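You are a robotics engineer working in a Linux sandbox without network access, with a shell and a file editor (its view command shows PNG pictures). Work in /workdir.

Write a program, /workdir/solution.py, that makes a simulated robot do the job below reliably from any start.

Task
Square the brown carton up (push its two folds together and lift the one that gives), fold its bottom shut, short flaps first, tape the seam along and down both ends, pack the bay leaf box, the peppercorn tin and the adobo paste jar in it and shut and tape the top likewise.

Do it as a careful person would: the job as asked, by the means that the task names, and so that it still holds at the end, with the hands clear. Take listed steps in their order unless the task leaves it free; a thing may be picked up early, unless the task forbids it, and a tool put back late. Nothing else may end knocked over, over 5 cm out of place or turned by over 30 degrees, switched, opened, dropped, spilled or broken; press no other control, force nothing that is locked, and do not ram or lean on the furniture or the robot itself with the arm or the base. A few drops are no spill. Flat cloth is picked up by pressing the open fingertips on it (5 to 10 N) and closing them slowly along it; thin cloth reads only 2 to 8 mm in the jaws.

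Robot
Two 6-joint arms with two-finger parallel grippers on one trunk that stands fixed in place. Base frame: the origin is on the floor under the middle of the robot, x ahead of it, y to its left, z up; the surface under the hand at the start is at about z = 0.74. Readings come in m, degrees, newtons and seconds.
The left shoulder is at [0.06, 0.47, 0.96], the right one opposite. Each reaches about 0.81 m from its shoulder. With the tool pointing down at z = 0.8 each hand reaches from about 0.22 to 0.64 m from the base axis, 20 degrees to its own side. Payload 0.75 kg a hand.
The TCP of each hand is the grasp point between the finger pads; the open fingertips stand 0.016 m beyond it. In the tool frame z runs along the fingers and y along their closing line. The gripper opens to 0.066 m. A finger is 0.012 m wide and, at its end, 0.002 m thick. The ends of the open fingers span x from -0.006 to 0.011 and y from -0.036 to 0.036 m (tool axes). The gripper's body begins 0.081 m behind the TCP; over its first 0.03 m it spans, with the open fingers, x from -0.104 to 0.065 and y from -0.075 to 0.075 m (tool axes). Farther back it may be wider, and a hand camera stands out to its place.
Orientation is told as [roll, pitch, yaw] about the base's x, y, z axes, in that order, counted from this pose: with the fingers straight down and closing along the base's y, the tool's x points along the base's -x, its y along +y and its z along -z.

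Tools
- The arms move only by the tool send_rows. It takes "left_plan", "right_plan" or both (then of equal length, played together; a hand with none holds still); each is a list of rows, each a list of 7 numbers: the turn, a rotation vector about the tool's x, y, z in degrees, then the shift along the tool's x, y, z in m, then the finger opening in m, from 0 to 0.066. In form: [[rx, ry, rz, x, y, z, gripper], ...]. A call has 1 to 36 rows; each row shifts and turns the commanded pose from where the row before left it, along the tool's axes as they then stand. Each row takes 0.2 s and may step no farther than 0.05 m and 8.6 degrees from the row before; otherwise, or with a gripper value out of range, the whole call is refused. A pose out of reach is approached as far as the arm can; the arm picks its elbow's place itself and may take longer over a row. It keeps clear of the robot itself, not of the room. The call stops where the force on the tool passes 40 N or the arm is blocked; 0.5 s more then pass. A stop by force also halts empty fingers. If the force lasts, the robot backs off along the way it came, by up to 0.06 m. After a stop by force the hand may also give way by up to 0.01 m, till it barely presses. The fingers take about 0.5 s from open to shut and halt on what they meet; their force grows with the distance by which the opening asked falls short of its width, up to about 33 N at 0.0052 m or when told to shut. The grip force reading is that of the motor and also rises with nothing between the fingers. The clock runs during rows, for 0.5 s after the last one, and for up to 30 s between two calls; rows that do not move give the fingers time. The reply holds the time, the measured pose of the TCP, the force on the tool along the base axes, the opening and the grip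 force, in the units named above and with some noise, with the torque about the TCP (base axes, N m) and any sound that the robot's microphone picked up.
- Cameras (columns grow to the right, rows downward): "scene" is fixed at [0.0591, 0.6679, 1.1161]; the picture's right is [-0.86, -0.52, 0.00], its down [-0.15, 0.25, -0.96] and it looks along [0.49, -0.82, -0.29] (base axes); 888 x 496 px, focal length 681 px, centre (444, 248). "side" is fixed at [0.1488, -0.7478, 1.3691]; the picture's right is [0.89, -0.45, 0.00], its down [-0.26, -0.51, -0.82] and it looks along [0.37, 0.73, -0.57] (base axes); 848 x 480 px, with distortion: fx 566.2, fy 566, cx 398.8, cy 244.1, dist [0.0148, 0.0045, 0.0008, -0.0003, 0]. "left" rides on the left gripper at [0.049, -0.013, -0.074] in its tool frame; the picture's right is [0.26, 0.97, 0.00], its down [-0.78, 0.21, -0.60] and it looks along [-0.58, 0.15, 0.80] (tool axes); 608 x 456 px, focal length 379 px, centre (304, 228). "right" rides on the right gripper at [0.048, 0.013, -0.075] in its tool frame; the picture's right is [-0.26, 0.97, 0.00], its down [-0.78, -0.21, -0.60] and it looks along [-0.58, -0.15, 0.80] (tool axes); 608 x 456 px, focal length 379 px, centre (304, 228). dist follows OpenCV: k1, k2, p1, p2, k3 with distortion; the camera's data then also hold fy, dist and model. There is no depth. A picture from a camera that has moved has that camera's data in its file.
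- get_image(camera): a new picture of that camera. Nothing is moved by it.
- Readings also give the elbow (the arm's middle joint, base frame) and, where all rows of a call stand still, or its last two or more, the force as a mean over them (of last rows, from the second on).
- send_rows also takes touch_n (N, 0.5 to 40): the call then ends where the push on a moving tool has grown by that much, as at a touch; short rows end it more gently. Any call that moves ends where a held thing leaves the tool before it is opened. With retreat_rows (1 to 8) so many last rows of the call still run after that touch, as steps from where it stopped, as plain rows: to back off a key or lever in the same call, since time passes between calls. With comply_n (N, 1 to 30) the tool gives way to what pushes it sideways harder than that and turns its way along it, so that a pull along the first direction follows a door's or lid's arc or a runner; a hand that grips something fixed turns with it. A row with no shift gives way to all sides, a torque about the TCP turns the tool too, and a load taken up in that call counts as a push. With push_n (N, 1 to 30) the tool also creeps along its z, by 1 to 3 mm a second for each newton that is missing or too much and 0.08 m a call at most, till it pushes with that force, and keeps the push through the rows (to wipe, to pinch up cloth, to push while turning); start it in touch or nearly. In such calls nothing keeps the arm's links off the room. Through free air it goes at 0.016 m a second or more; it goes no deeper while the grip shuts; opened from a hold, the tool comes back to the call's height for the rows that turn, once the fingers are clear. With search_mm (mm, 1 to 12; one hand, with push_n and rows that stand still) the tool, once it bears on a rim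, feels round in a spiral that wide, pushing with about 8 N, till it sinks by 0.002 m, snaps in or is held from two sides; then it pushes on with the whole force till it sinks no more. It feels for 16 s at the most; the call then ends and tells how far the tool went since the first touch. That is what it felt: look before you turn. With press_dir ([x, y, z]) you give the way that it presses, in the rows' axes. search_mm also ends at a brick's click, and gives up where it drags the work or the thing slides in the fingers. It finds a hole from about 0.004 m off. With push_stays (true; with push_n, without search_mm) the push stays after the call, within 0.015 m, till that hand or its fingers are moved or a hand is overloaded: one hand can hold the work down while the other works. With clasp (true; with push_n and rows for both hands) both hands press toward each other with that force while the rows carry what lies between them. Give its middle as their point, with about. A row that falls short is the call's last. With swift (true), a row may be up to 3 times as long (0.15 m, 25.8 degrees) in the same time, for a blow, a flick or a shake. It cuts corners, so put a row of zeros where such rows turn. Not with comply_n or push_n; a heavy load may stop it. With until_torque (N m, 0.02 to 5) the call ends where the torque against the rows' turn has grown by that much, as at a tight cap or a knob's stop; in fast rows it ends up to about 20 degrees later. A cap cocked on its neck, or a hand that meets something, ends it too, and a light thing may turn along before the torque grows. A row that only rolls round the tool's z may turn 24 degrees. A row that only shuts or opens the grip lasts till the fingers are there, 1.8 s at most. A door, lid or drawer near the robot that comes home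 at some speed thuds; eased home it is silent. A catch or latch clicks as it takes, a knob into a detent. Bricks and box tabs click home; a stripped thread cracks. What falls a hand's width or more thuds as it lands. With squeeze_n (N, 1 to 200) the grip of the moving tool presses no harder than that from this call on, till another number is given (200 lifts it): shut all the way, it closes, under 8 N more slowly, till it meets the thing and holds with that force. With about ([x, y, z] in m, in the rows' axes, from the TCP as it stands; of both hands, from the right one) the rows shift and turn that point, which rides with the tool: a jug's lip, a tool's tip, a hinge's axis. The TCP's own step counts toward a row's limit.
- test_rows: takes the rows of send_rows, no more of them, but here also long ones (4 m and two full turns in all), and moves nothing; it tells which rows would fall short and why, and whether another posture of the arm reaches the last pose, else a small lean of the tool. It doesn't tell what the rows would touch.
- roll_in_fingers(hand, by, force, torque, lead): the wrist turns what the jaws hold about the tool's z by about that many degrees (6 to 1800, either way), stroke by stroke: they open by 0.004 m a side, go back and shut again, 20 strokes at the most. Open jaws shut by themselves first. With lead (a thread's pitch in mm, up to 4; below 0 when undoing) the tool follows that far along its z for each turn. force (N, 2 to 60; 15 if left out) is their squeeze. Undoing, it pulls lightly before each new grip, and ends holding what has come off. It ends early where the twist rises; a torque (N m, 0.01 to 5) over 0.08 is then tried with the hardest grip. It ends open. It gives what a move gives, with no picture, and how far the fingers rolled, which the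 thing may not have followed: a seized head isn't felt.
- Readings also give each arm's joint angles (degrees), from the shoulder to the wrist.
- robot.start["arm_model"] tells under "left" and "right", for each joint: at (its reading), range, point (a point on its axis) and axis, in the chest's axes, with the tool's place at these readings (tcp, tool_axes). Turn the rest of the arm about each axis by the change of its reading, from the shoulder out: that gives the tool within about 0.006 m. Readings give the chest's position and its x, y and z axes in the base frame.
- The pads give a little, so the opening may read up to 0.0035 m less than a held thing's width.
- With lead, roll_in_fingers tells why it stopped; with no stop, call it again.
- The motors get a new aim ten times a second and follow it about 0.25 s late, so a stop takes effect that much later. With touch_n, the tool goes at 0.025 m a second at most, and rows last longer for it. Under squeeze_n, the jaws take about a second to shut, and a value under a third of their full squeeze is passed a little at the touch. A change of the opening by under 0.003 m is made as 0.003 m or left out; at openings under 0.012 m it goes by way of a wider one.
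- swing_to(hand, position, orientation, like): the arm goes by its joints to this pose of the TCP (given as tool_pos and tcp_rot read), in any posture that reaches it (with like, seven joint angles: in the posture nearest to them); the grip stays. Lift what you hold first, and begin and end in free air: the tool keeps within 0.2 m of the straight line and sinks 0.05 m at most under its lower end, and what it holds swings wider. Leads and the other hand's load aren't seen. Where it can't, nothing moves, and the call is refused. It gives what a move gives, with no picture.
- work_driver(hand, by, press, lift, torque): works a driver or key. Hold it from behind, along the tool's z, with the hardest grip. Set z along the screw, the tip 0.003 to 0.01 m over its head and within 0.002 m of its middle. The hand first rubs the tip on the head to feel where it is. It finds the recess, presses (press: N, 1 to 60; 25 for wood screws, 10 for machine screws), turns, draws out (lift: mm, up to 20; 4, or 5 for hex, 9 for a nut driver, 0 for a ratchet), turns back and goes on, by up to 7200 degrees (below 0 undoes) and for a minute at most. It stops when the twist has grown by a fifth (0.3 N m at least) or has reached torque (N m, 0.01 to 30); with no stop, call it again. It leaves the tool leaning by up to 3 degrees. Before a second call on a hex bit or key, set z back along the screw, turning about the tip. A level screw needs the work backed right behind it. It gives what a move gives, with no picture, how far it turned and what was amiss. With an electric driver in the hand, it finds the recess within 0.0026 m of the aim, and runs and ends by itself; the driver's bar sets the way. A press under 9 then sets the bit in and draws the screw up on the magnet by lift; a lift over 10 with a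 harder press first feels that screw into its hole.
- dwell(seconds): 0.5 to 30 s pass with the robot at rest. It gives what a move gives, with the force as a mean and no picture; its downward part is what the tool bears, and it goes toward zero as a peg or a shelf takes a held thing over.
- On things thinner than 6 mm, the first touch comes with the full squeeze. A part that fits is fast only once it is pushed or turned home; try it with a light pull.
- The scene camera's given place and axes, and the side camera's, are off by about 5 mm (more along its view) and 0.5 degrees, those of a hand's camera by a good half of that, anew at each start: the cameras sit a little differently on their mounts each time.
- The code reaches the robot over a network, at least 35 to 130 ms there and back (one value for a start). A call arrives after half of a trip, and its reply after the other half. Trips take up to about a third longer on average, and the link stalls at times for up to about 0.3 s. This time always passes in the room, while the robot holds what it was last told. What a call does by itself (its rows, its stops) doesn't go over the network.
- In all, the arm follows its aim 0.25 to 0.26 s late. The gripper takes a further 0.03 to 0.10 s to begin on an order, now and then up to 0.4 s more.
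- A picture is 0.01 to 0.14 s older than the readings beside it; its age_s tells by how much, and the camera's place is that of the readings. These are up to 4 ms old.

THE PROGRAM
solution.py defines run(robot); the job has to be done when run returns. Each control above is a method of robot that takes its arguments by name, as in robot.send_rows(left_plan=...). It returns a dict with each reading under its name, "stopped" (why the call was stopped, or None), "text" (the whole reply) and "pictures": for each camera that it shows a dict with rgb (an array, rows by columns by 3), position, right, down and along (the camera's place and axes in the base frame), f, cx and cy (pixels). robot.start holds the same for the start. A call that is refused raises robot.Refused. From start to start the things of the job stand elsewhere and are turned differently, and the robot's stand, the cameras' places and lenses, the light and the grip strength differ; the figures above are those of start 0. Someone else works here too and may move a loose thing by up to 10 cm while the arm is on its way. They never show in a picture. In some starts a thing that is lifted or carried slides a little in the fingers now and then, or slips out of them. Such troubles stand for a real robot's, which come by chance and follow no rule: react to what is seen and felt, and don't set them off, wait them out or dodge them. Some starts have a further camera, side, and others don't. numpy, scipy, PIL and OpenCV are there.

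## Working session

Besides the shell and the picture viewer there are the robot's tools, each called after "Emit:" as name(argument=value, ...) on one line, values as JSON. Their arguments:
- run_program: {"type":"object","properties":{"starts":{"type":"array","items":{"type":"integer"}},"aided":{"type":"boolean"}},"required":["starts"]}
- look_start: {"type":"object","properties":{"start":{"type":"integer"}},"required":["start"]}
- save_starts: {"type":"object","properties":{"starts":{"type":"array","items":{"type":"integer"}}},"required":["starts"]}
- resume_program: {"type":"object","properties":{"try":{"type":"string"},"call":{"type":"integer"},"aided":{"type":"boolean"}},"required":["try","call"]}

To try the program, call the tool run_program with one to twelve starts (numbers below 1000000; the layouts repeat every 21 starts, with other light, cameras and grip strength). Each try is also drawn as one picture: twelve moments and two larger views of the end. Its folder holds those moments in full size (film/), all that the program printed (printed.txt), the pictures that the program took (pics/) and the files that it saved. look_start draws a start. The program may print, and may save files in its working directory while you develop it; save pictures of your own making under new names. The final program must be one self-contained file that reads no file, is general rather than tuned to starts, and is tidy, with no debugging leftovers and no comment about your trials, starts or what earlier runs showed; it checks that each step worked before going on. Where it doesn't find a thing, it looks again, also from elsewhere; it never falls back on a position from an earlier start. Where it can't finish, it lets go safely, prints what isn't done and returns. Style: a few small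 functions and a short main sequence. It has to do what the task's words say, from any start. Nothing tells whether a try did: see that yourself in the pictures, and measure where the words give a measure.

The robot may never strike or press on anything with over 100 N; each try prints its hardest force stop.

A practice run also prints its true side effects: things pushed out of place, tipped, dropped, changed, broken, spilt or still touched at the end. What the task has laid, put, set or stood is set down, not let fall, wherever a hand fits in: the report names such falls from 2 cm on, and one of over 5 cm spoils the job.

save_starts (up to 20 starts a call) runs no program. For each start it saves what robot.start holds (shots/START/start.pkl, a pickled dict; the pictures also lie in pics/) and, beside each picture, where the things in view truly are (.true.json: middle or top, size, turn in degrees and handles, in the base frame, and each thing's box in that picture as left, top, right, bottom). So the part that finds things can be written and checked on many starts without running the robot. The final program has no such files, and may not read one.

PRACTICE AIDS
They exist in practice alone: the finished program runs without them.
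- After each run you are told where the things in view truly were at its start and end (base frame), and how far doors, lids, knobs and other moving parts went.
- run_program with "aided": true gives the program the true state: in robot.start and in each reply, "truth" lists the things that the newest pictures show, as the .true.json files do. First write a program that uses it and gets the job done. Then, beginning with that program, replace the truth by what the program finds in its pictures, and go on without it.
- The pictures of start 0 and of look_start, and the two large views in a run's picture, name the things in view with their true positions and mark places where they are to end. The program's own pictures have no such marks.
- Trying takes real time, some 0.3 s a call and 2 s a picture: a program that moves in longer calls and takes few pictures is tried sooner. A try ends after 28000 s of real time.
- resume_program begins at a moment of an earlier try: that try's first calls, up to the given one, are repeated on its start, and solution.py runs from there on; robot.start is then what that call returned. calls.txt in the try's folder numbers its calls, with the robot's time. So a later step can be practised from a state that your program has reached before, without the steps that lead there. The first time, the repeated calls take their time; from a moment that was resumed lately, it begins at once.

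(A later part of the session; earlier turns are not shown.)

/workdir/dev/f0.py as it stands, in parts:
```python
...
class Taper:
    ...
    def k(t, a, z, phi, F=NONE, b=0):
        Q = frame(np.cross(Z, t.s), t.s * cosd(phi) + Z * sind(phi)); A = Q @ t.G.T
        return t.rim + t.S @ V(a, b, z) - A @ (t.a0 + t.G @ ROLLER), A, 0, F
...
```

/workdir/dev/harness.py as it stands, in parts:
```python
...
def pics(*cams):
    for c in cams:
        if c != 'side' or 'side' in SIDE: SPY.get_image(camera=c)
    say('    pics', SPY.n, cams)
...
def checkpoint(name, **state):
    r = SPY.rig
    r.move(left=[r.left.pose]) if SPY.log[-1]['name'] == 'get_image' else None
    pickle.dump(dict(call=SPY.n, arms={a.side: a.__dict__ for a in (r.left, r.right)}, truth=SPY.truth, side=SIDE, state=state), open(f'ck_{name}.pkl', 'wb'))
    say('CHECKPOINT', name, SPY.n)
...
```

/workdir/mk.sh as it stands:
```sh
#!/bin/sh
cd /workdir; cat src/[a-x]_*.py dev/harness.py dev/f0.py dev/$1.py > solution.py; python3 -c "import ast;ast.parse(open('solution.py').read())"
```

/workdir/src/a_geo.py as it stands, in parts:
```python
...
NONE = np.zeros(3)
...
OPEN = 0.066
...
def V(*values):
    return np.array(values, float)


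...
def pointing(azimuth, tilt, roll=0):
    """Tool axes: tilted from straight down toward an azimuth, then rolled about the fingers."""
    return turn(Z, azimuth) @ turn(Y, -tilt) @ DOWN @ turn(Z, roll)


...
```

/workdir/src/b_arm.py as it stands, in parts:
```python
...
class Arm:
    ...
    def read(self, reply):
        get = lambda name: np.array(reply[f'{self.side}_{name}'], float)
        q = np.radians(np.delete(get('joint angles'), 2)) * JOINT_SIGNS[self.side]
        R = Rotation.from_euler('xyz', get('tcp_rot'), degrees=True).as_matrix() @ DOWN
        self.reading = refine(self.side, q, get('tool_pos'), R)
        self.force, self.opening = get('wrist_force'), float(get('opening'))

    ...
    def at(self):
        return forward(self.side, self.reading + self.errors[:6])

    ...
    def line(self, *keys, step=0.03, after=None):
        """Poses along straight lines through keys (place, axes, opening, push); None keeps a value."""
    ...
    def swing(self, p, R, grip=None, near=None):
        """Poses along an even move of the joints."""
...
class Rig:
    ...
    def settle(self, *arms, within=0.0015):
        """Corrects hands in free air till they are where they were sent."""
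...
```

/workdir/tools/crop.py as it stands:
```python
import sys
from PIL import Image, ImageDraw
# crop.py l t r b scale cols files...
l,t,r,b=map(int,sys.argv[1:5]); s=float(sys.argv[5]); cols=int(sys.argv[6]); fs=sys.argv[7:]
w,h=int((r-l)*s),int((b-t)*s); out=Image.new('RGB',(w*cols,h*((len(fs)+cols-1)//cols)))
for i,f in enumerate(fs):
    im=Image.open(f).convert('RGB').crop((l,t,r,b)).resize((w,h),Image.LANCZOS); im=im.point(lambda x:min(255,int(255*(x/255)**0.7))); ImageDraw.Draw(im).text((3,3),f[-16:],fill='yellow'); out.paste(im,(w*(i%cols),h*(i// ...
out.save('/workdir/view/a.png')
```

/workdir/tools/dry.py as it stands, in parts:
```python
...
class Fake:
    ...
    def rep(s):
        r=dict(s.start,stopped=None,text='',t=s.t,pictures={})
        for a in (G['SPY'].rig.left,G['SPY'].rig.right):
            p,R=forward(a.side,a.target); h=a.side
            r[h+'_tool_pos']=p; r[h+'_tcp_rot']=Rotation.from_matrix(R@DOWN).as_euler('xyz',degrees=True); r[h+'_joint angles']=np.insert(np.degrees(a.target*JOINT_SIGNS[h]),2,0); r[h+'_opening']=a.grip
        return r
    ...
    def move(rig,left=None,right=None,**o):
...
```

View /workdir/view/a.png

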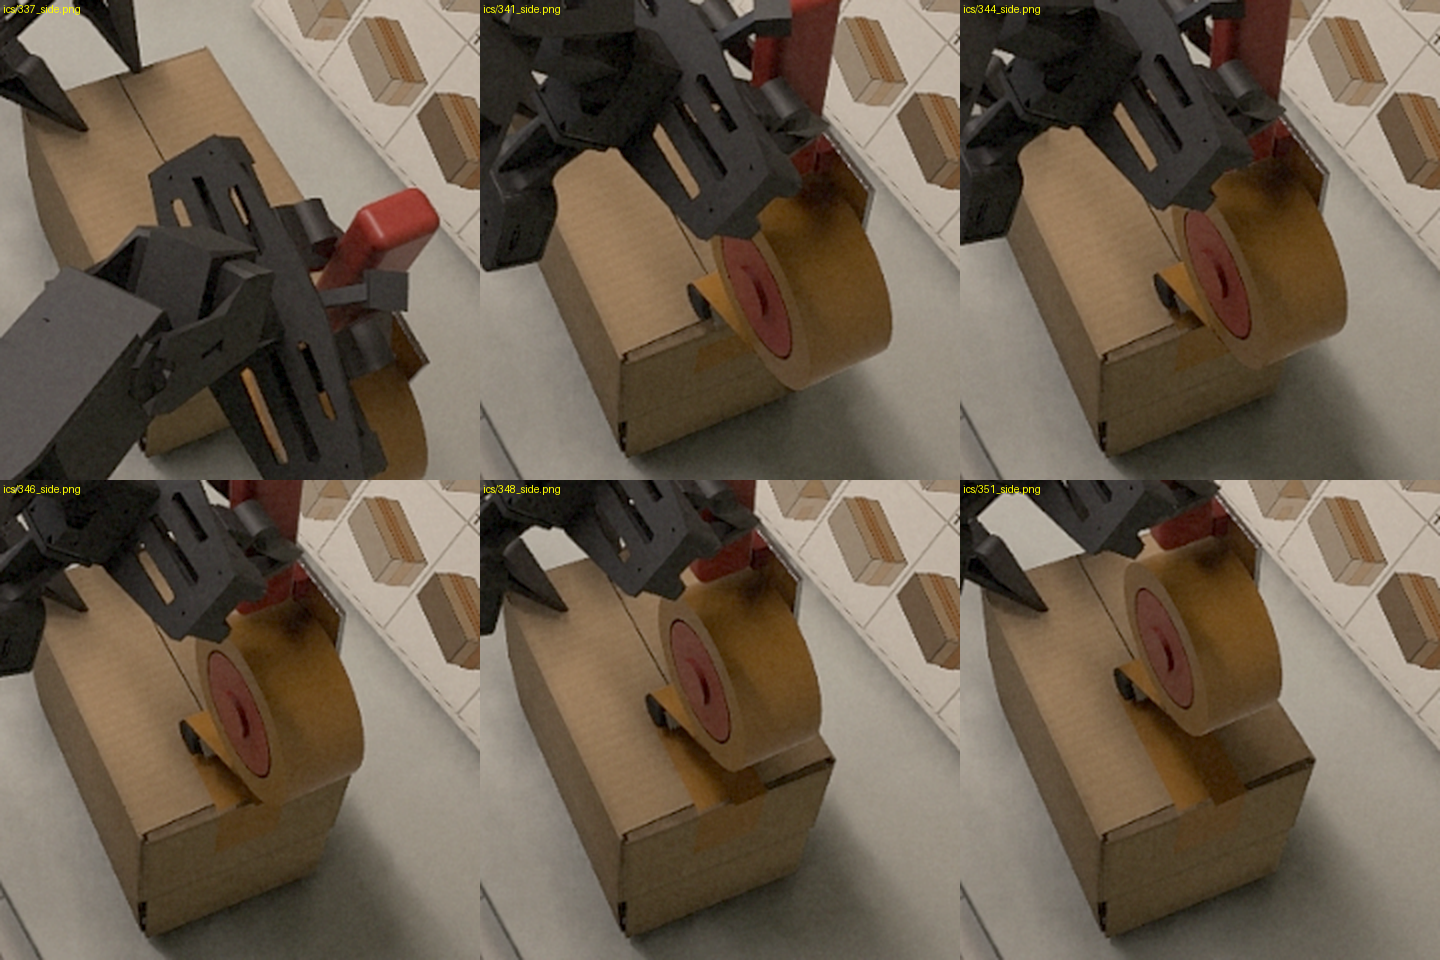

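```bash
cd /workdir && cat > dev/e19.py <<'EOF'
RESUME = ('046_start10', 'over')
def main(rig, L, R, rim, S):
    T = Taper(rig, rim, S); k, rep, s = T.k, T.rep, T.s; W = lambda a, b, z: rim + S @ V(a, b, z)
    rig.move(right=R.line(k(0.105, 0.014, -92, -Z * 6), k(0.02, 0.014, -92, s - Z * 6), step=0.008)); rep('half')
    A = pointing(-32, 60, ROLL); tip = V(0.002, 0.033 * np.sign(A[2, 1]), 0.016); l = lambda a, b, z, F=0: (W(a, b, z) - A @ tip, A, OPEN, -Z * F)
    rig.move(left=L.line((L.at[0], None, None, NONE), (L.at[0] + Z * 0.02 + s * 0.02,), (L.at[0] + Z * 0.03 + s * 0.1,), step=0.02)); rep('left off')
    rig.move(left=L.swing(*l(-0.2, -0.09, 0.03)[:3])); rig.move(left=L.line(l(-0.13, -0.09, 0.025), l(-0.06, -0.075, 0.02), l(-0.06, -0.055, 0.015), step=0.02)); rig.settle(L)
    L.lever = tip; rig.move(left=L.line(l(-0.06, -0.055, 0.002, 14), step=0.005)); rep('left on'); pics('scene')
    checkpoint('half', rim=rim, S=S)
    rig.move(right=R.line(k(-0.108, 0.014, -100, s - Z * 6), step=0.008)); rep('end'); pics('scene')
    for phi in (-100, -108):
        rig.move(right=R.line(k(-0.125, 0.012, phi, -Z * 2), k(-0.135, 0, phi), k(-0.132, -0.012, phi), k(-0.1255, -0.012, phi, -s * 7), step=0.006)); rep('wall')
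        rig.move(right=R.line(k(-0.1255, -0.04, phi, -s * 7 - Z), step=0.005)); rep('down'); pics('scene')
        rig.move(right=R.line(k(-0.137, -0.04, phi), k(-0.137, 0.02, phi), step=0.01)); rep('off'); pics('scene')
ROLL = 90
EOF
./mk.sh e19 && python3 tools/dry.py 10 v; sed -i 's/^ROLL = 90/ROLL = -90/' dev/e19.py; ./mk.sh e19 && python3 tools/dry.py 10 v | grep ' l '; python3 -c "
exec(open('src/a_geo.py').read()); print(pointing(-32,60,90).round(2))"
```

```text
289 625 r span 0.425 wx 0.24 wz 1.25 105>102 -40>-46 67>67 -125>-110 min|j5| 61 jump 2
291 627 l span 0.536 wx 0.33 wz 1.07 67>89 -17>-33 27>25 22>43 min|j5| 25 jump 4
293 628 l span 0.466 wx 0.17 wz 1.03 89>113 -33>96 25>35 43>-31 min|j5| 25 jump 10
294 628 l span 0.523 wx 0.16 wz 1.01 113>72 96>73 35>39 -31>-4 min|j5| 35 jump 6
295 629 l span 0.523 wx 0.19 wz 1.00 72>72 73>74 39>39 -4>-6 min|j5| 39 jump 1
298 567 l span 0.522 wx 0.19 wz 1.00 72>72 74>74 39>39 -6>-6 min|j5| 39 jump 0
299 631 r span 0.550 wx 0.25 wz 1.25 102>61 -46>-49 67>86 -110>-116 min|j5| 67 jump 3
302 633 r span 0.565 wx 0.27 wz 1.23 61>61 -49>-49 86>85 -116>-113 min|j5| 85 jump 2
304 634 r span 0.549 wx 0.28 wz 1.20 61>66 -49>-49 85>81 -113>-109 min|j5| 81 jump 1
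307 635 r span 0.576 wx 0.28 wz 1.20 66>47 -49>-49 81>91 -109>-119 min|j5| 81 jump 3
310 633 r span 0.599 wx 0.28 wz 1.22 47>41 -49>-52 91>95 -119>-123 min|j5| 91 jump 6
312 634 r span 0.583 wx 0.28 wz 1.19 41>49 -52>-51 95>91 -123>-118 min|j5| 91 jump 1
   unreachable right [ 0.4273 -0.0431  1.1162] span 0.605
315 635 r span 0.600 wx 0.28 wz 1.19 49>27 -51>-53 91>100 -118>-129 min|j5| 91 jump 5
^^^^^^^^^^^^^^^^^^
  File "solution.py", line 204, in row
    q = self.solve(p, R) - self.errors[:6]
        ~~~~~~~~~~^^^^^^
  File "solution.py", line 190, in solve
    raise Trouble(f'the {self.side} hand cannot reach {np.round(p, 3)}')
Trouble: the right hand cannot reach [ 0.427 -0.043  1.116]

10 Trouble: the right hand cannot reach [ 0.427 -0.043  1.116] 29.4
291 627 l span 0.536 wx 0.33 wz 1.07 67>89 -17>-33 27>25 22>43 min|j5| 25 jump 4
293 628 l span 0.467 wx 0.17 wz 1.03 89>113 -33>-84 25>-35 43>-31 min|j5| 2 jump 4
294 628 l span 0.520 wx 0.16 wz 1.01 113>73 -84>-107 -35>-39 -31>-4 min|j5| 35 jump 6
295 629 l span 0.520 wx 0.19 wz 1.00 73>73 -107>-105 -39>-38 -4>-7 min|j5| 38 jump 1
298 567 l span 0.519 wx 0.19 wz 1.00 73>73 -105>-105 -38>-38 -7>-7 min|j5| 38 jump 0
[[ 0.53  0.42  0.73]
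 [ 0.85 -0.26 -0.46]
 [-0.    0.87 -0.5 ]]
```

```bash
cd /workdir && sed -i -e 's/^ROLL = -90/ROLL = 90/' -e 's/for phi in (-100, -108)/for phi in (-100,)/' dev/e19.py; ./mk.sh e19 && python3 tools/dry.py 10
```

```text
10     pics 310 ('scene',) 25.0
```

Emit:
resume_program(try="046_start10", call=288, aided=true)

```text
start 10: the program ran to its end; ended at 433 s after 6 calls; force stops 0; side effects: parcel gun is still touched; picture: runs/047_start10/film.png
truly, at the start (base frame, m): brown carton middle [0.423, -0.038, 0.742], turned -91.0 degrees; bay leaf box middle [0.579, 0.196, 0.762], turned -166.0 degrees; brown carton inside top [0.379, -0.037, 0.818], turned -91.0 degrees; peppercorn tin middle [0.565, 0.275, 0.764], turned -170.0 degrees; adobo paste jar middle [0.55, 0.353, 0.764], turned -170.0 degrees; pink tray middle [0.565, 0.275, 0.747], turned -170.0 degrees; brown carton left bottom flap middle [0.339, -0.001, 0.748], turned to 0.0 degrees (shut 90.0, open 0.0); brown carton front bottom flap middle [0.335, -0.036, 0.742], turned to 0.0 degrees (shut 90.0, open 0.0); brown carton left wall middle [0.424, -0.003, 0.748], turned to 2.0 degrees (shut 90.0, open 0.0); brown carton back bottom flap middle [0.332, -0.186, 0.751], turned to 0.0 degrees (shut 90.0, open 0.0); brown carton right bottom flap middle [0.335, -0.221, 0.744], turned to -0.0 degrees (shut 90.0, open 0.0); brown carton back wall middle [0.421, -0.188, 0.751], turned to 178.0 degrees (shut 90.0, open 0.0); brown carton left top flap middle [0.509, -0.004, 0.748], turned to 0.0 degrees (shut 90.0, open 0.0); brown carton right wall middle [0.42, -0.223, 0.744], turned to 2.0 degrees (shut 90.0, open 0.0); brown carton front top flap middle [0.512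, -0.039, 0.742], turned to 0.0 degrees (shut 90.0, open 0.0); brown carton back top flap middle [0.51, -0.189, 0.751], turned to 0.0 degrees (shut 90.0, open 0.0)
truly, at the end (base frame, m): brown carton middle [0.331, -0.195, 0.866], turned -98.0 degrees; bay leaf box middle [0.579, 0.196, 0.762], turned -166.0 degrees; brown carton inside top [0.407, -0.206, 0.911], turned -98.0 degrees; peppercorn tin middle [0.565, 0.275, 0.764], turned -170.0 degrees; adobo paste jar middle [0.55, 0.353, 0.764], turned -170.0 degrees; red tape gun middle [0.4, -0.272, 1.074], turned -97.0 degrees; brown carton left wall middle [0.423, -0.098, 0.866], turned to 87.4 degrees (shut 90.0, open 0.0); brown carton left bottom flap middle [0.416, -0.136, 0.913], turned to 90.0 degrees (shut 90.0, open 0.0); brown carton left top flap middle [0.423, -0.098, 0.782], turned to 0.0 degrees (shut 90.0, open 0.0); brown carton front bottom flap middle [0.369, -0.201, 0.917], turned to 90.3 degrees (shut 90.0, open 0.0); brown carton right bottom flap middle [0.398, -0.282, 0.913], turned to 90.0 degrees (shut 90.0, open 0.0); brown carton back bottom flap middle [0.445, -0.218, 0.917], turned to 90.3 degrees (shut 90.0, open 0.0); brown carton front top flap middle [0.333, -0.195, 0.778], turned to 2.3 degrees (shut 90.0, open 0.0); brown carton right wall middle [0.392, -0.32, 0.866], turned to 87.4 degrees (shut 90.0, open 0.0); brown carton back wall middle [0.483, -0.223, 0.866], turned to 92.6 degrees (shut 90.0, open 0.0); brown carton back top flap middle [0.482, -0.223, 0.778], turned to 1.6 degrees (shut 90.0, open 0.0)
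truly, parts that move: brown carton left bottom flap turns from 90 (shut) to 0 (open) degrees: 0 at the start, 0 to 90 on the way, 90 at the end; brown carton front bottom flap turns from 90 (shut) to 0 (open) degrees: 0 at the start, 0 to 90.3 on the way, 90.3 at the end; brown carton left wall turns from 90 (shut) to 0 (open) degrees: 2 at the start, 2 to 87.4 on the way, 87.4 at the end; brown carton back bottom flap turns from 90 (shut) to 0 (open) degrees: 0 at the start, 0 to 90.3 on the way, 90.3 at the end; brown carton right bottom flap turns from 90 (shut) to 0 (open) degrees: -0 at the start, -0 to 90 on the way, 90 at the end; brown carton back wall turns from 90 (shut) to 0 (open) degrees: 178 at the start, 92.6 to 178 on the way, 92.6 at the end; brown carton left top flap turns from 90 (shut) to 0 (open) degrees: 0 at the start, 0 to 0 on the way, 0 at the end; brown carton right wall turns from 90 (shut) to 0 (open) degrees: 2 at the start, 2 to 87.4 on the way, 87.4 at the end
^^^^^^^^
  File "solution.py", line 204, in row
    q = self.solve(p, R) - self.errors[:6]
        ~~~~~~~~~~^^^^^^
  File "solution.py", line 190, in solve
    raise Trouble(f'the {self.side} hand cannot reach {np.round(p, 3)}')
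<run_path>.Trouble: the left hand cannot reach [ 0.311 -0.106  0.918]
```

```bash
cd /workdir && ./lg '' 150 | grep -v -e pics -e 'gun in' | sed -e 's/ t 0.*//'; python3 tools/crop.py 330 0 680 330 2 2 $(ls $(ls -d runs/*|tail -1)/pics/*scene.png | tail -4)
```

```text
runs/047_start10
    call 290 heard: rip, rip
[291] half t=426 l:e20/9/0 F1/5/15 o66 r:e3/-1/0 F-5/-6/-2 o22 w 87.4 b 90/90/90/90
      roller [18.  3. 14.] phi -92 side -0 lean 43 skew -0 box [ 0.4045 -0.209 ]
[293] left off t=429 l:e-1/-1/-1 F9/-10/-2 o66 r:e3/-0/0 F-3/-4/-1 o22 w 87.4 b 90/90/90/90
      roller [16.  1. 15.] phi -91 side -0 lean 43 skew -1 box [ 0.4075 -0.209 ]
Traceback (most recent call last):
  File "solution.py", line 579, in run
    try: main(rig, rig.left, rig.right, **(ck['state'] if ck else {}))
         ~~~~^^^^^^^^^^^^^^^^^^^^^^^^^^^^^^^^^^^^^^^^^^^^^^^^^^^^^^^^^
  File "solution.py", line 628, in main
    rig.move(left=L.swing(*l(-0.2, -0.09, 0.03)[:3])); rig.move(left=L.line(l(-0.13, -0.09, 0.025), l(-0.06, -0.075, 0.02), l(-0.06, -0.055, 0.015), s
                                                       ~~~~~~~~^^^^^^^^^^^^^^^^^^^^^^^^^^^^^^^^^^^^^^^^^^^^^^^^^^^^^^^^^^^^^^^^^^^^^^^^^^^^^^^^^^^^^^^
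  File "solution.py", line 256, in move
    plans = {arm.side + '_plan': [arm.row(*path[min(i, len(path) - 1)]) for i in rows]
                                  ~~~~~~~^^^^^^^^^^^^^^^^^^^^^^^^^^^^^^
  File "solution.py", line 204, in row
    q = self.solve(p, R) - self.errors[:6]
        ~~~~~~~~~~^^^^^^
  File "solution.py", line 190, in solve
    raise Trouble(f'the {self.side} hand cannot reach {np.round(p, 3)}')
<run_path>.Trouble: the left hand cannot reach [ 0.311 -0.106  0.918]
ls: cannot access 'runs/047_start10/pics/*scene.png': No such file or directory
Traceback (most recent call last):
AttributeError: '_idat' object has no attribute 'fileno'

During handling of the above exception, another exception occurred:

Traceback (most recent call last):
  File "/workdir/tools/crop.py", line 8, in <module>
    out.save('/workdir/view/a.png')
    ~~~~~~~~^^^^^^^^^^^^^^^^^^^^^^^
ValueError: cannot write empty image
```

View /workdir/view/a.png

```bash
cd /workdir && sed -i -e 's/L.swing(\*l(-0.2, -0.09, 0.03)\[:3\])/L.swing(*l(-0.2, -0.09, 0.03)[:3], np.radians([-60, 0, 100, 90, 35, -30]))/' dev/e19.py; ./mk.sh e19 && python3 tools/dry.py 10 v | grep ' l '
```

```text
291 627 l span 0.536 wx 0.33 wz 1.07 67>89 -17>-33 27>25 22>43 min|j5| 25 jump 4
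293 628 l span 0.466 wx 0.17 wz 1.03 89>113 -33>96 25>35 43>-31 min|j5| 25 jump 10
294 628 l span 0.523 wx 0.16 wz 1.01 113>72 96>73 35>39 -31>-4 min|j5| 35 jump 6
295 629 l span 0.523 wx 0.19 wz 1.00 72>72 73>74 39>39 -4>-6 min|j5| 39 jump 1
298 567 l span 0.522 wx 0.19 wz 1.00 72>72 74>74 39>39 -6>-6 min|j5| 39 jump 0
```

Emit:
resume_program(try="046_start10", call=288, aided=true)

```text
start 10: the program ran to its end; ended at 450 s after 23 calls; force stops 0; side effects: parcel front bottom is still touched; parcel gun is still touched; picture: runs/048_start10/film.png
truly, at the start (base frame, m): brown carton middle [0.423, -0.038, 0.742], turned -91.0 degrees; bay leaf box middle [0.579, 0.196, 0.762], turned -166.0 degrees; brown carton inside top [0.379, -0.037, 0.818], turned -91.0 degrees; peppercorn tin middle [0.565, 0.275, 0.764], turned -170.0 degrees; adobo paste jar middle [0.55, 0.353, 0.764], turned -170.0 degrees; pink tray middle [0.565, 0.275, 0.747], turned -170.0 degrees; brown carton left bottom flap middle [0.339, -0.001, 0.748], turned to 0.0 degrees (shut 90.0, open 0.0); brown carton front bottom flap middle [0.335, -0.036, 0.742], turned to 0.0 degrees (shut 90.0, open 0.0); brown carton left wall middle [0.424, -0.003, 0.748], turned to 2.0 degrees (shut 90.0, open 0.0); brown carton back bottom flap middle [0.332, -0.186, 0.751], turned to 0.0 degrees (shut 90.0, open 0.0); brown carton right bottom flap middle [0.335, -0.221, 0.744], turned to -0.0 degrees (shut 90.0, open 0.0); brown carton back wall middle [0.421, -0.188, 0.751], turned to 178.0 degrees (shut 90.0, open 0.0); brown carton left top flap middle [0.509, -0.004, 0.748], turned to 0.0 degrees (shut 90.0, open 0.0); brown carton right wall middle [0.42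, -0.223, 0.744], turned to 2.0 degrees (shut 90.0, open 0.0); brown carton front top flap middle [0.512, -0.039, 0.742], turned to 0.0 degrees (shut 90.0, open 0.0); brown carton back top flap middle [0.51, -0.189, 0.751], turned to 0.0 degrees (shut 90.0, open 0.0)
truly, at the end (base frame, m): brown carton middle [0.334, -0.196, 0.866], turned -98.0 degrees; bay leaf box middle [0.579, 0.196, 0.762], turned -166.0 degrees; brown carton inside top [0.41, -0.206, 0.911], turned -98.0 degrees; peppercorn tin middle [0.565, 0.275, 0.764], turned -170.0 degrees; adobo paste jar middle [0.55, 0.353, 0.764], turned -170.0 degrees; brown carton front bottom flap middle [0.372, -0.201, 0.917], turned to 90.3 degrees (shut 90.0, open 0.0); brown carton left bottom flap middle [0.419, -0.136, 0.913], turned to 90.0 degrees (shut 90.0, open 0.0); red tape gun middle [0.422, -0.096, 1.084], turned -104.0 degrees; brown carton left wall middle [0.426, -0.099, 0.866], turned to 87.4 degrees (shut 90.0, open 0.0); brown carton front top flap middle [0.334, -0.196, 0.778], turned to 0.2 degrees (shut 90.0, open 0.0); brown carton back bottom flap middle [0.448, -0.218, 0.917], turned to 90.3 degrees (shut 90.0, open 0.0); brown carton left top flap middle [0.426, -0.099, 0.781], turned to 0.0 degrees (shut 90.0, open 0.0); brown carton right bottom flap middle [0.401, -0.283, 0.913], turned to 90.0 degrees (shut 90.0, open 0.0); brown carton back wall middle [0.485, -0.224, 0.866], turned to 92.6 degrees (shut 90.0, open 0.0); brown carton right wall middle [0.394, -0.32, 0.866], turned to 87.4 degrees (shut 90.0, open 0.0); brown carton back top flap middle [0.483, -0.223, 0.778], turned to 3.7 degrees (shut 90.0, open 0.0)
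truly, parts that move: brown carton left bottom flap turns from 90 (shut) to 0 (open) degrees: 0 at the start, 0 to 90 on the way, 90 at the end; brown carton front bottom flap turns from 90 (shut) to 0 (open) degrees: 0 at the start, 0 to 90.3 on the way, 90.3 at the end; brown carton left wall turns from 90 (shut) to 0 (open) degrees: 2 at the start, 2 to 87.4 on the way, 87.4 at the end; brown carton back bottom flap turns from 90 (shut) to 0 (open) degrees: 0 at the start, 0 to 90.3 on the way, 90.3 at the end; brown carton right bottom flap turns from 90 (shut) to 0 (open) degrees: -0 at the start, -0 to 90 on the way, 90 at the end; brown carton back wall turns from 90 (shut) to 0 (open) degrees: 178 at the start, 92.6 to 178 on the way, 92.6 at the end; brown carton left top flap turns from 90 (shut) to 0 (open) degrees: 0 at the start, 0 to 0 on the way, 0 at the end; brown carton right wall turns from 90 (shut) to 0 (open) degrees: 2 at the start, 2 to 87.4 on the way, 87.4 at the end
```

```bash
cd /workdir && ./lg '' 150 | grep -v -e pics -e 'gun in' | sed -e 's/ t 0.*//' | tail -22; python3 tools/crop.py 330 0 680 330 2 2 $(ls $(ls -d runs/*|tail -1)/pics/*scene.png | tail -4) 2>&1 | tail -1
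```

```text
runs/048_start10
    call 290 heard: rip, rip
[291] half t=426 l:e20/9/0 F1/5/15 o66 r:e2/-0/1 F-6/-6/-2 o22 w 87.4 b 90/90/90/90
      roller [20.  3. 14.] phi -93 side -0 lean 43 skew 0 box [ 0.4045 -0.209 ]
[293] left off t=429 l:e-1/-1/-1 F9/-10/-1 o66 r:e2/0/1 F-3/-4/-1 o22 w 87.4 b 90/90/90/90
      roller [18.  1. 14.] phi -92 side -0 lean 43 skew -0 box [ 0.407 -0.209]
[298] left on t=437 l:e2/-1/-1 F-0/-0/23 o66 r:e2/1/0 F-2/-3/0 o22 w 87.4 b 90/90/90/90
      roller [15. -2. 15.] phi -91 side -0 lean 43 skew -1 box [ 0.4095 -0.2095]
CHECKPOINT half 300
    call 301 heard: rip, rip, rip, rip
[302] end t=443 l:e3/-1/-2 F-1/2/25 o66 r:e3/-2/1 F-6/-14/-3 o22 w 87.4 b 90/90/90/90
      roller [-104.   -1.   14.] phi -101 side -0 lean 43 skew 0 box [ 0.4095 -0.2095]
[305] wall t=446 l:e3/-1/-2 F-1/2/23 o66 r:e5/-4/3 F10/22/4 o22 w 87.4 b 90/90/90/90
      roller [-135.   -8.   -9.] phi -97 side -3 lean 40 skew -4 box [ 0.41   -0.2095]
    call 306 heard: snap
[307] down t=448 l:e3/-1/-2 F-0/1/23 o66 r:e6/-3/9 F7/20/6 o23 w 87.4 b 90/90/90/90
      roller [-143.   -8.  -31.] phi -95 side -2 lean 40 skew -6 box [ 0.41   -0.2095]
[310] off t=450 l:e3/-1/-2 F0/3/23 o66 r:e1/-2/2 F-10/-20/-14 o22 w 87.4 b 90/90/90/90
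      roller [-146.   -7.   21.] phi -97 side -1 lean 42 skew -3 box [ 0.41   -0.2095]
```

View /workdir/view/a.png

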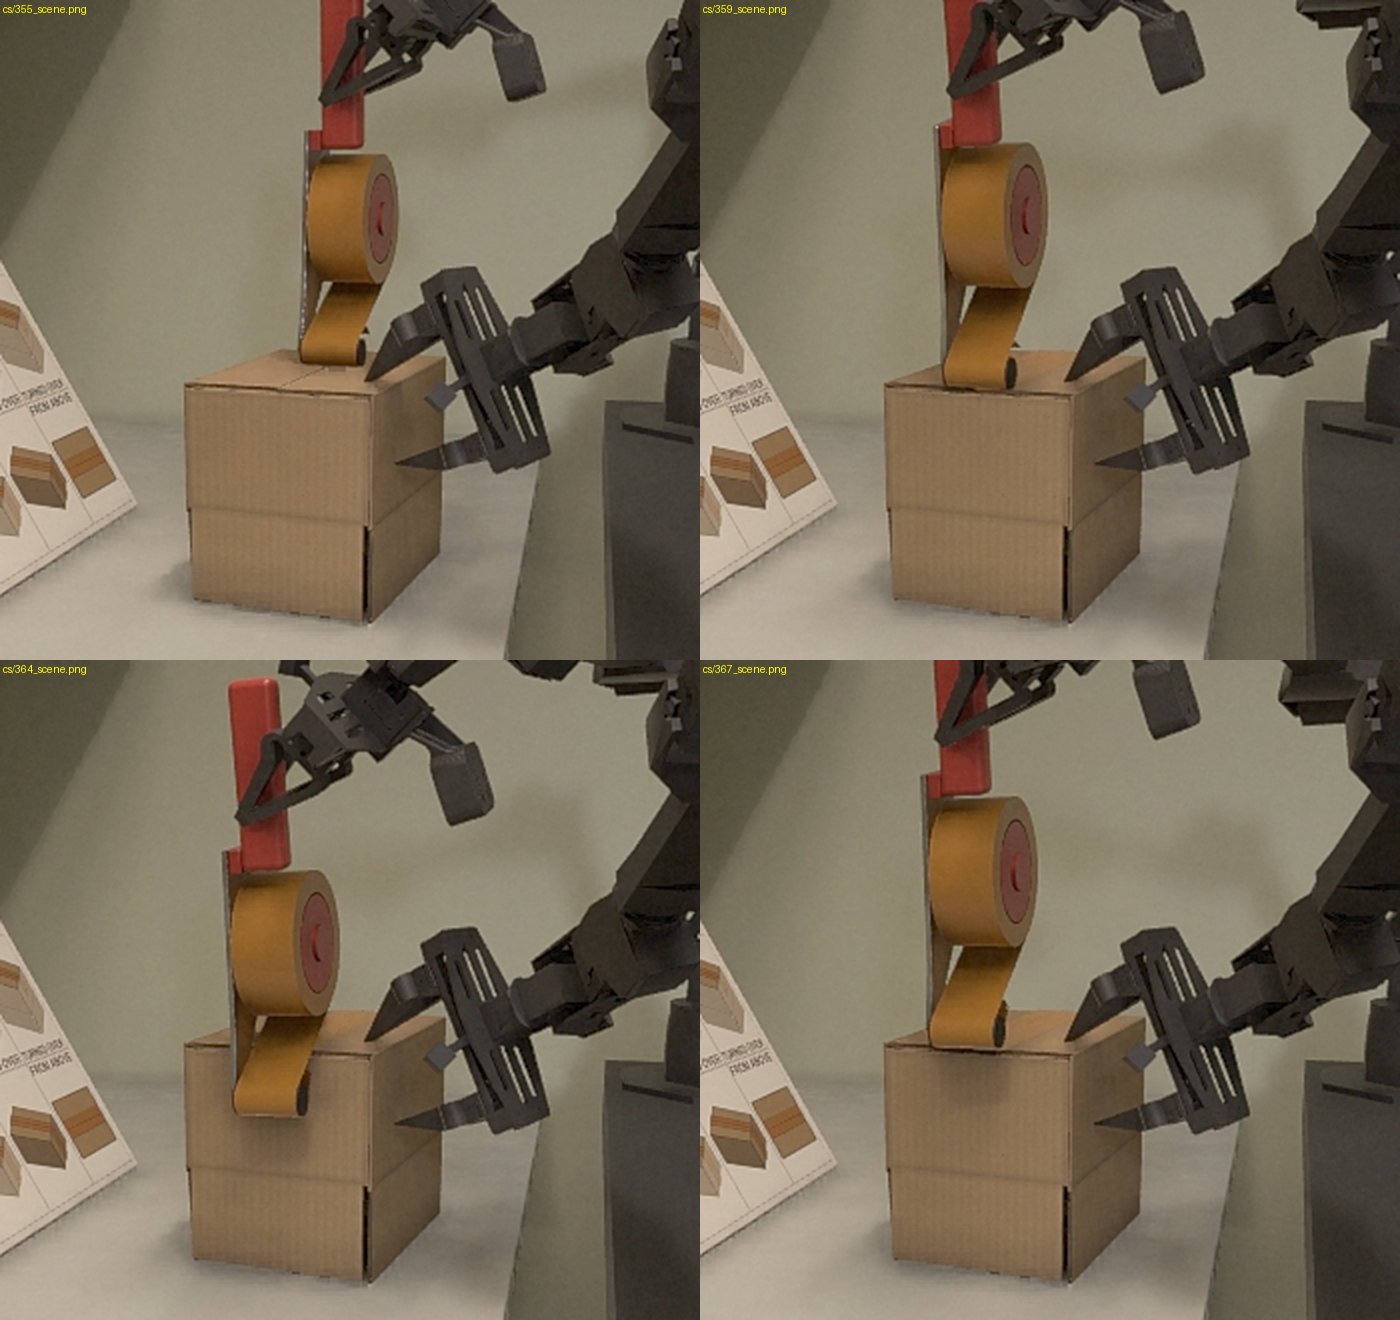

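```bash
cd /workdir && cat tools/plotlay.py && python3 tools/plotlay.py; ls view; cat dev/e8.py dev/e7.py
```

```text
exec(open('/workdir/tools/lib.py').read())
def things(s):
    T,c,yaw=layout(s)
    for f in glob.glob('/workdir/runs/*/log.pkl'):
        if int(f.split('start')[1].split('/')[0].split('_')[0])%21==s:
            try: L=pickle.load(open(f,'rb'))
            except Exception: continue
            if isinstance(L,list) and L and isinstance(L[0],dict) and 'rep' in L[0]:
                for e in L[:30]:
                    for t in e['rep'].get('truth',[]): T.setdefault(t['name'].replace('brown carton ',''),t)
    return T,c,yaw
if __name__=='__main__':
  ims=[]
  for s in range(21):
    T,c,yaw=things(s); im=np.full((215,400,3),255,np.uint8); k=300
    P=lambda p:(int(200-(p[1]+0.1)*k),int(215-(p[0]-0.1)*k))
    def box(c,yaw,a,b,col):
        B=turn(Z,yaw); cv2.polylines(im,[np.array([P(V(*c[:2],0)+B@V(i*a/2,j*b/2,0)) for i,j in((1,1),(1,-1),(-1,-1),(-1,1))])],True,col,1)
    for x in (.2,.3,.4,.5,.6,.7): cv2.line(im,P((x,1)),P((x,-1)),(225,225,225))
    for y in np.arange(-.7,.6,.1): cv2.line(im,P((0,y)),P((1,y)),(225,225,225) if abs(y)>.01 else (120,120,120))
    box(c+turn(Z,yaw)@V(.075,0,0),yaw,.37,.254,(0,90,160)); box(c,yaw,.22,.101,(0,90,160))
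    for n,t in T.items():
        if 'centre' in t and 'size' in t and not n.endswith(('flap','wall','carton','inside')):
            box(t['centre'],t['yaw'],*t['size'][:2],(0,0,255) if 'gun' in n else (200,0,200) if 'tray' in n else (0,0,0))
    for y in (.47,-.47): cv2.circle(im,P((.06,y)),int(.59*k),(0,180,0))
    cv2.putText(im,str(s),(3,15),0,.55,(0,0,0)); cv2.rectangle(im,(0,0),(399,214),(0,0,0)); ims.append(im)
    print(s,[n for n in T if not n.endswith(('flap','wall','carton','inside')) and n not in('bay leaf box','peppercorn tin','adobo paste jar','pink tray','leaflet','red tape gun')], [n for n in ('pink tray','leaflet','red tape gun') if n not in T])
  ims+= [ims[0]*0+255]*3
  cv2.imwrite('/workdir/view/a.png',np.vstack([np.hstack(ims[i:i+4]) for i in range(0,24,4)]))
0 [] ['leaflet', 'red tape gun']
1 [] ['pink tray', 'leaflet', 'red tape gun']
2 [] ['leaflet', 'red tape gun']
3 [] ['leaflet', 'red tape gun']
4 [] ['leaflet', 'red tape gun']
5 [] []
6 [] []
7 [] ['leaflet', 'red tape gun']
8 [] []
9 [] ['leaflet', 'red tape gun']
10 [] []
11 [] ['leaflet', 'red tape gun']
12 [] ['pink tray', 'leaflet', 'red tape gun']
13 [] ['pink tray', 'leaflet', 'red tape gun']
14 [] ['leaflet']
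15 [] ['leaflet', 'red tape gun']
16 [] []
17 [] []
18 [] []
19 [] ['pink tray']
20 [] []
a.png
b.png
rect_004_start10.png
rect_004_start18.png
rect_004_start6.png
RESUME = ('017_start10', 'sq')
HALF = V(0.1135, 0.0507, 0.0785)
FC = 10
def quarter(rig, p0, B0, p1, S1, lift):
    """p0, p1: middle of the clasp at the start and at the end."""
    L, R = rig.left, rig.right; B1 = S1 @ turn(X, -90)
    def hand(s, c, B, gap=0, force=0):
        u = B[:, 0]
        if s < 0: Rt = frame(u * cosd(14) - Z * sind(14), np.cross(u, Z)); return c - u * (HALF[0] + gap) - Rt @ V(0.002, 0, 0.0165), Rt, 0, force * u
        Rt = frame(-X * cosd(6) + Y * sind(6), Y)
        return c + B @ ((HALF[0] + gap) * X - Rt @ V(0, 0, 0.016)), B @ Rt, 0.06, -force * u
    up = lambda k, h: (k[0] + Z * h, *k[1:])
    both = lambda *a: rig.move(left=L.line(hand(-1, *a), step=0.007), right=R.line(hand(1, *a), step=0.007))
    if R.target[4] > 0:
        rig.move(right=R.line((R.goal[0] + Z * 0.06,)))
        rig.reposture(R, *up(hand(1, p0, B0, 0.08), 0.16)[:2], V(0, 0, 1.5, -1, -1.3, -1))
    rig.move(left=L.swing(*up(hand(-1, p0, B0, 0.04), 0.1)[:3], EASY_WRIST), right=R.line(up(hand(1, p0, B0, 0.04), 0.1)))
    rig.move(left=L.line(hand(-1, p0, B0, 0.02)), right=R.line(hand(1, p0, B0, 0.02))); rig.settle(L, R); show('beside')
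    both(p0, B0); both(p0, B0, 0, FC); show('clasp')
    w = rotvec(B1 @ B0.T); hi0, hi1 = V(*p0[:2], TABLE + lift), V(*p1[:2], TABLE + lift)
    path = [(p0 + (hi0 - p0) * t, B0) for t in np.linspace(0, 1, 10)[1:]] + [(hi0 + (hi1 - hi0) * t, spin(w * t) @ B0) for t in np.linspace(0, 1, 19)[1:]]
    for i in range(0, 27, 9):
        rig.move(left=[hand(-1, c, B, 0, FC) for c, B in path[i:i + 9]], right=[hand(1, c, B, 0, FC) for c, B in path[i:i + 9]]); show('turn'); assert DRY or SPY.truth['brown carton']['centre'][2] > 0.76
    both(p1, B1, 0, FC); show('down')
    both(p1, B1); both(p1, B1, 0.025); pics('side'); show('free')
def main(rig, L, R, o, yaw):
    pics('side'); c0, u = box_truth(); B0 = frame(Z, u)
    S = turn(Z, -105); c1 = V(0.42, -0.14, TABLE + 0.126)
    quarter(rig, c0 + Z * 0.018, B0, c1 + S @ V(0, 0.018, 0), S, 0.18)
    c, u = (c1, S[:, 0]) if DRY else box_truth(); S = frame(Z, u); rim = V(*c[:2], TABLE + 0.178); W = lambda a, b, z: rim + S @ V(a, b, z)
    checkpoint('inv', rim=rim, S=S)
RESUME = ('029_start10', 'inv')
def live(h):
    if DRY: return V(0.419, -0.1435, TABLE + h), turn(Z, -105)
    g = lambda n: V(*SPY.truth[n]['centre']); c = (g('left wall') + g('right wall')) / 2
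    return V(*c[:2], TABLE + h), frame(Z, g('right wall') - g('left wall'))
def main(rig, L, R, rim, S):
    pics('side'); rim, S = live(0.177); W = lambda a, b, z: rim + S @ V(a, b, z)
    def short(s, an, F=0, r=0.058):
        t = np.clip(88 - an, 15 if s > 0 else 46, 84)
        Rt = frame(-s * X * sind(t) - Z * cosd(t), -Z) if s > 0 else pointing(np.interp(an, (20, 50), (8, 22)), t)
        tip = V(s * (0.1115 - r * sind(an) + 0.002 * cosd(an)), 0, -0.0037 + r * cosd(an) + 0.002 * sind(an) - max(0, an) / 90 * 0.002)
        return W(*tip) - S @ Rt @ V(0.002, 0, 0.016), S @ Rt, 0.05 if s > 0 else 0, S @ V(-s * cosd(an), 0, -sind(an)) * F
    rig.move(left=L.line((L.goal[0] + Z * 0.06,)), right=R.line((R.goal[0] + Z * 0.08 + S[:, 0] * 0.01,)))
    rig.move(left=L.swing(*short(-1, -20)[:3]), right=R.line(short(1, -20))); rig.settle(L, R); show('ready')
    rig.move(left=L.line(short(-1, 0), step=0.008), right=R.line(short(1, 0), step=0.008))
    F = 0; flap = lambda: (SPY.truth['left bottom flap']['now'] + SPY.truth['right bottom flap']['now']) / 2
    for top in (5, 10, 15, 20, 25, 30, 36, 42, 50, 58, 66, 74, 82, 90, 90, 84, 78, 70, 62, 54, 46, 38, 30):
        rig.move(left=L.line(short(-1, top, F), step=0.008), right=R.line(short(1, top, F), step=0.008))
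        for _ in range(0 if DRY else 2):
            if abs(top - flap()) < 1: break
            F = max(0, F + 0.5 * (top - flap())); rig.move(left=L.line(short(-1, top, F)), right=R.line(short(1, top, F)))
        show(f'short {top} F={F:.1f}')
        if not DRY and SPY.truth['left wall']['now'] < 70: return
        if top == 90: pics('side')
    rig.move(left=L.line(*[short(-1, a) for a in range(top, -11, -5)]), right=R.line(*[short(1, a) for a in range(top, -11, -5)])); show('back')
    pics('side')
    rig.move(left=L.line((L.goal[0] - S[:, 0] * 0.06,)), right=R.line((R.goal[0] + Z * 0.08,)))
    rim, S = live(0.177); checkpoint('short', rim=rim, S=S)
    def deep(s, an, r=0.05, f=0):
        Rt = pointing(75, 22 if s < 0 else 0)
        return W(s * (0.11 - r * sind(an) + 0.0035 * cosd(an)), 0, -0.0037 + r * cosd(an) + 0.0035 * sind(an)) - Rt @ V(0.002, 0, 0.016), Rt, 0, NONE
    if not DRY and SPY.truth['right bottom flap']['now'] < 25: return
    rig.reposture(R, deep(1, 90)[0] + Z * 0.15, deep(1, 90)[1], EASY_WRIST)
    for s, tops in ((1, (100, 115, 130)), (-1, (125,))):
        rig.move(right=R.line((deep(s, 90)[0] + Z * 0.1, deep(s, 90)[1], 0)))
        for top in tops:
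            k = deep(s, top, 0.04)
            rig.move(right=R.line((V(*k[0][:2], rim[2] + 0.07),), k, step=0.008)); show(f'deep {s} {top}')
            rig.move(right=R.line((V(*k[0][:2], rim[2] + 0.1),), step=0.008)); show('back')
    pics('side'); SPY.dwell(seconds=25); show('later')
    checkpoint('deep', rim=rim, S=S)
```

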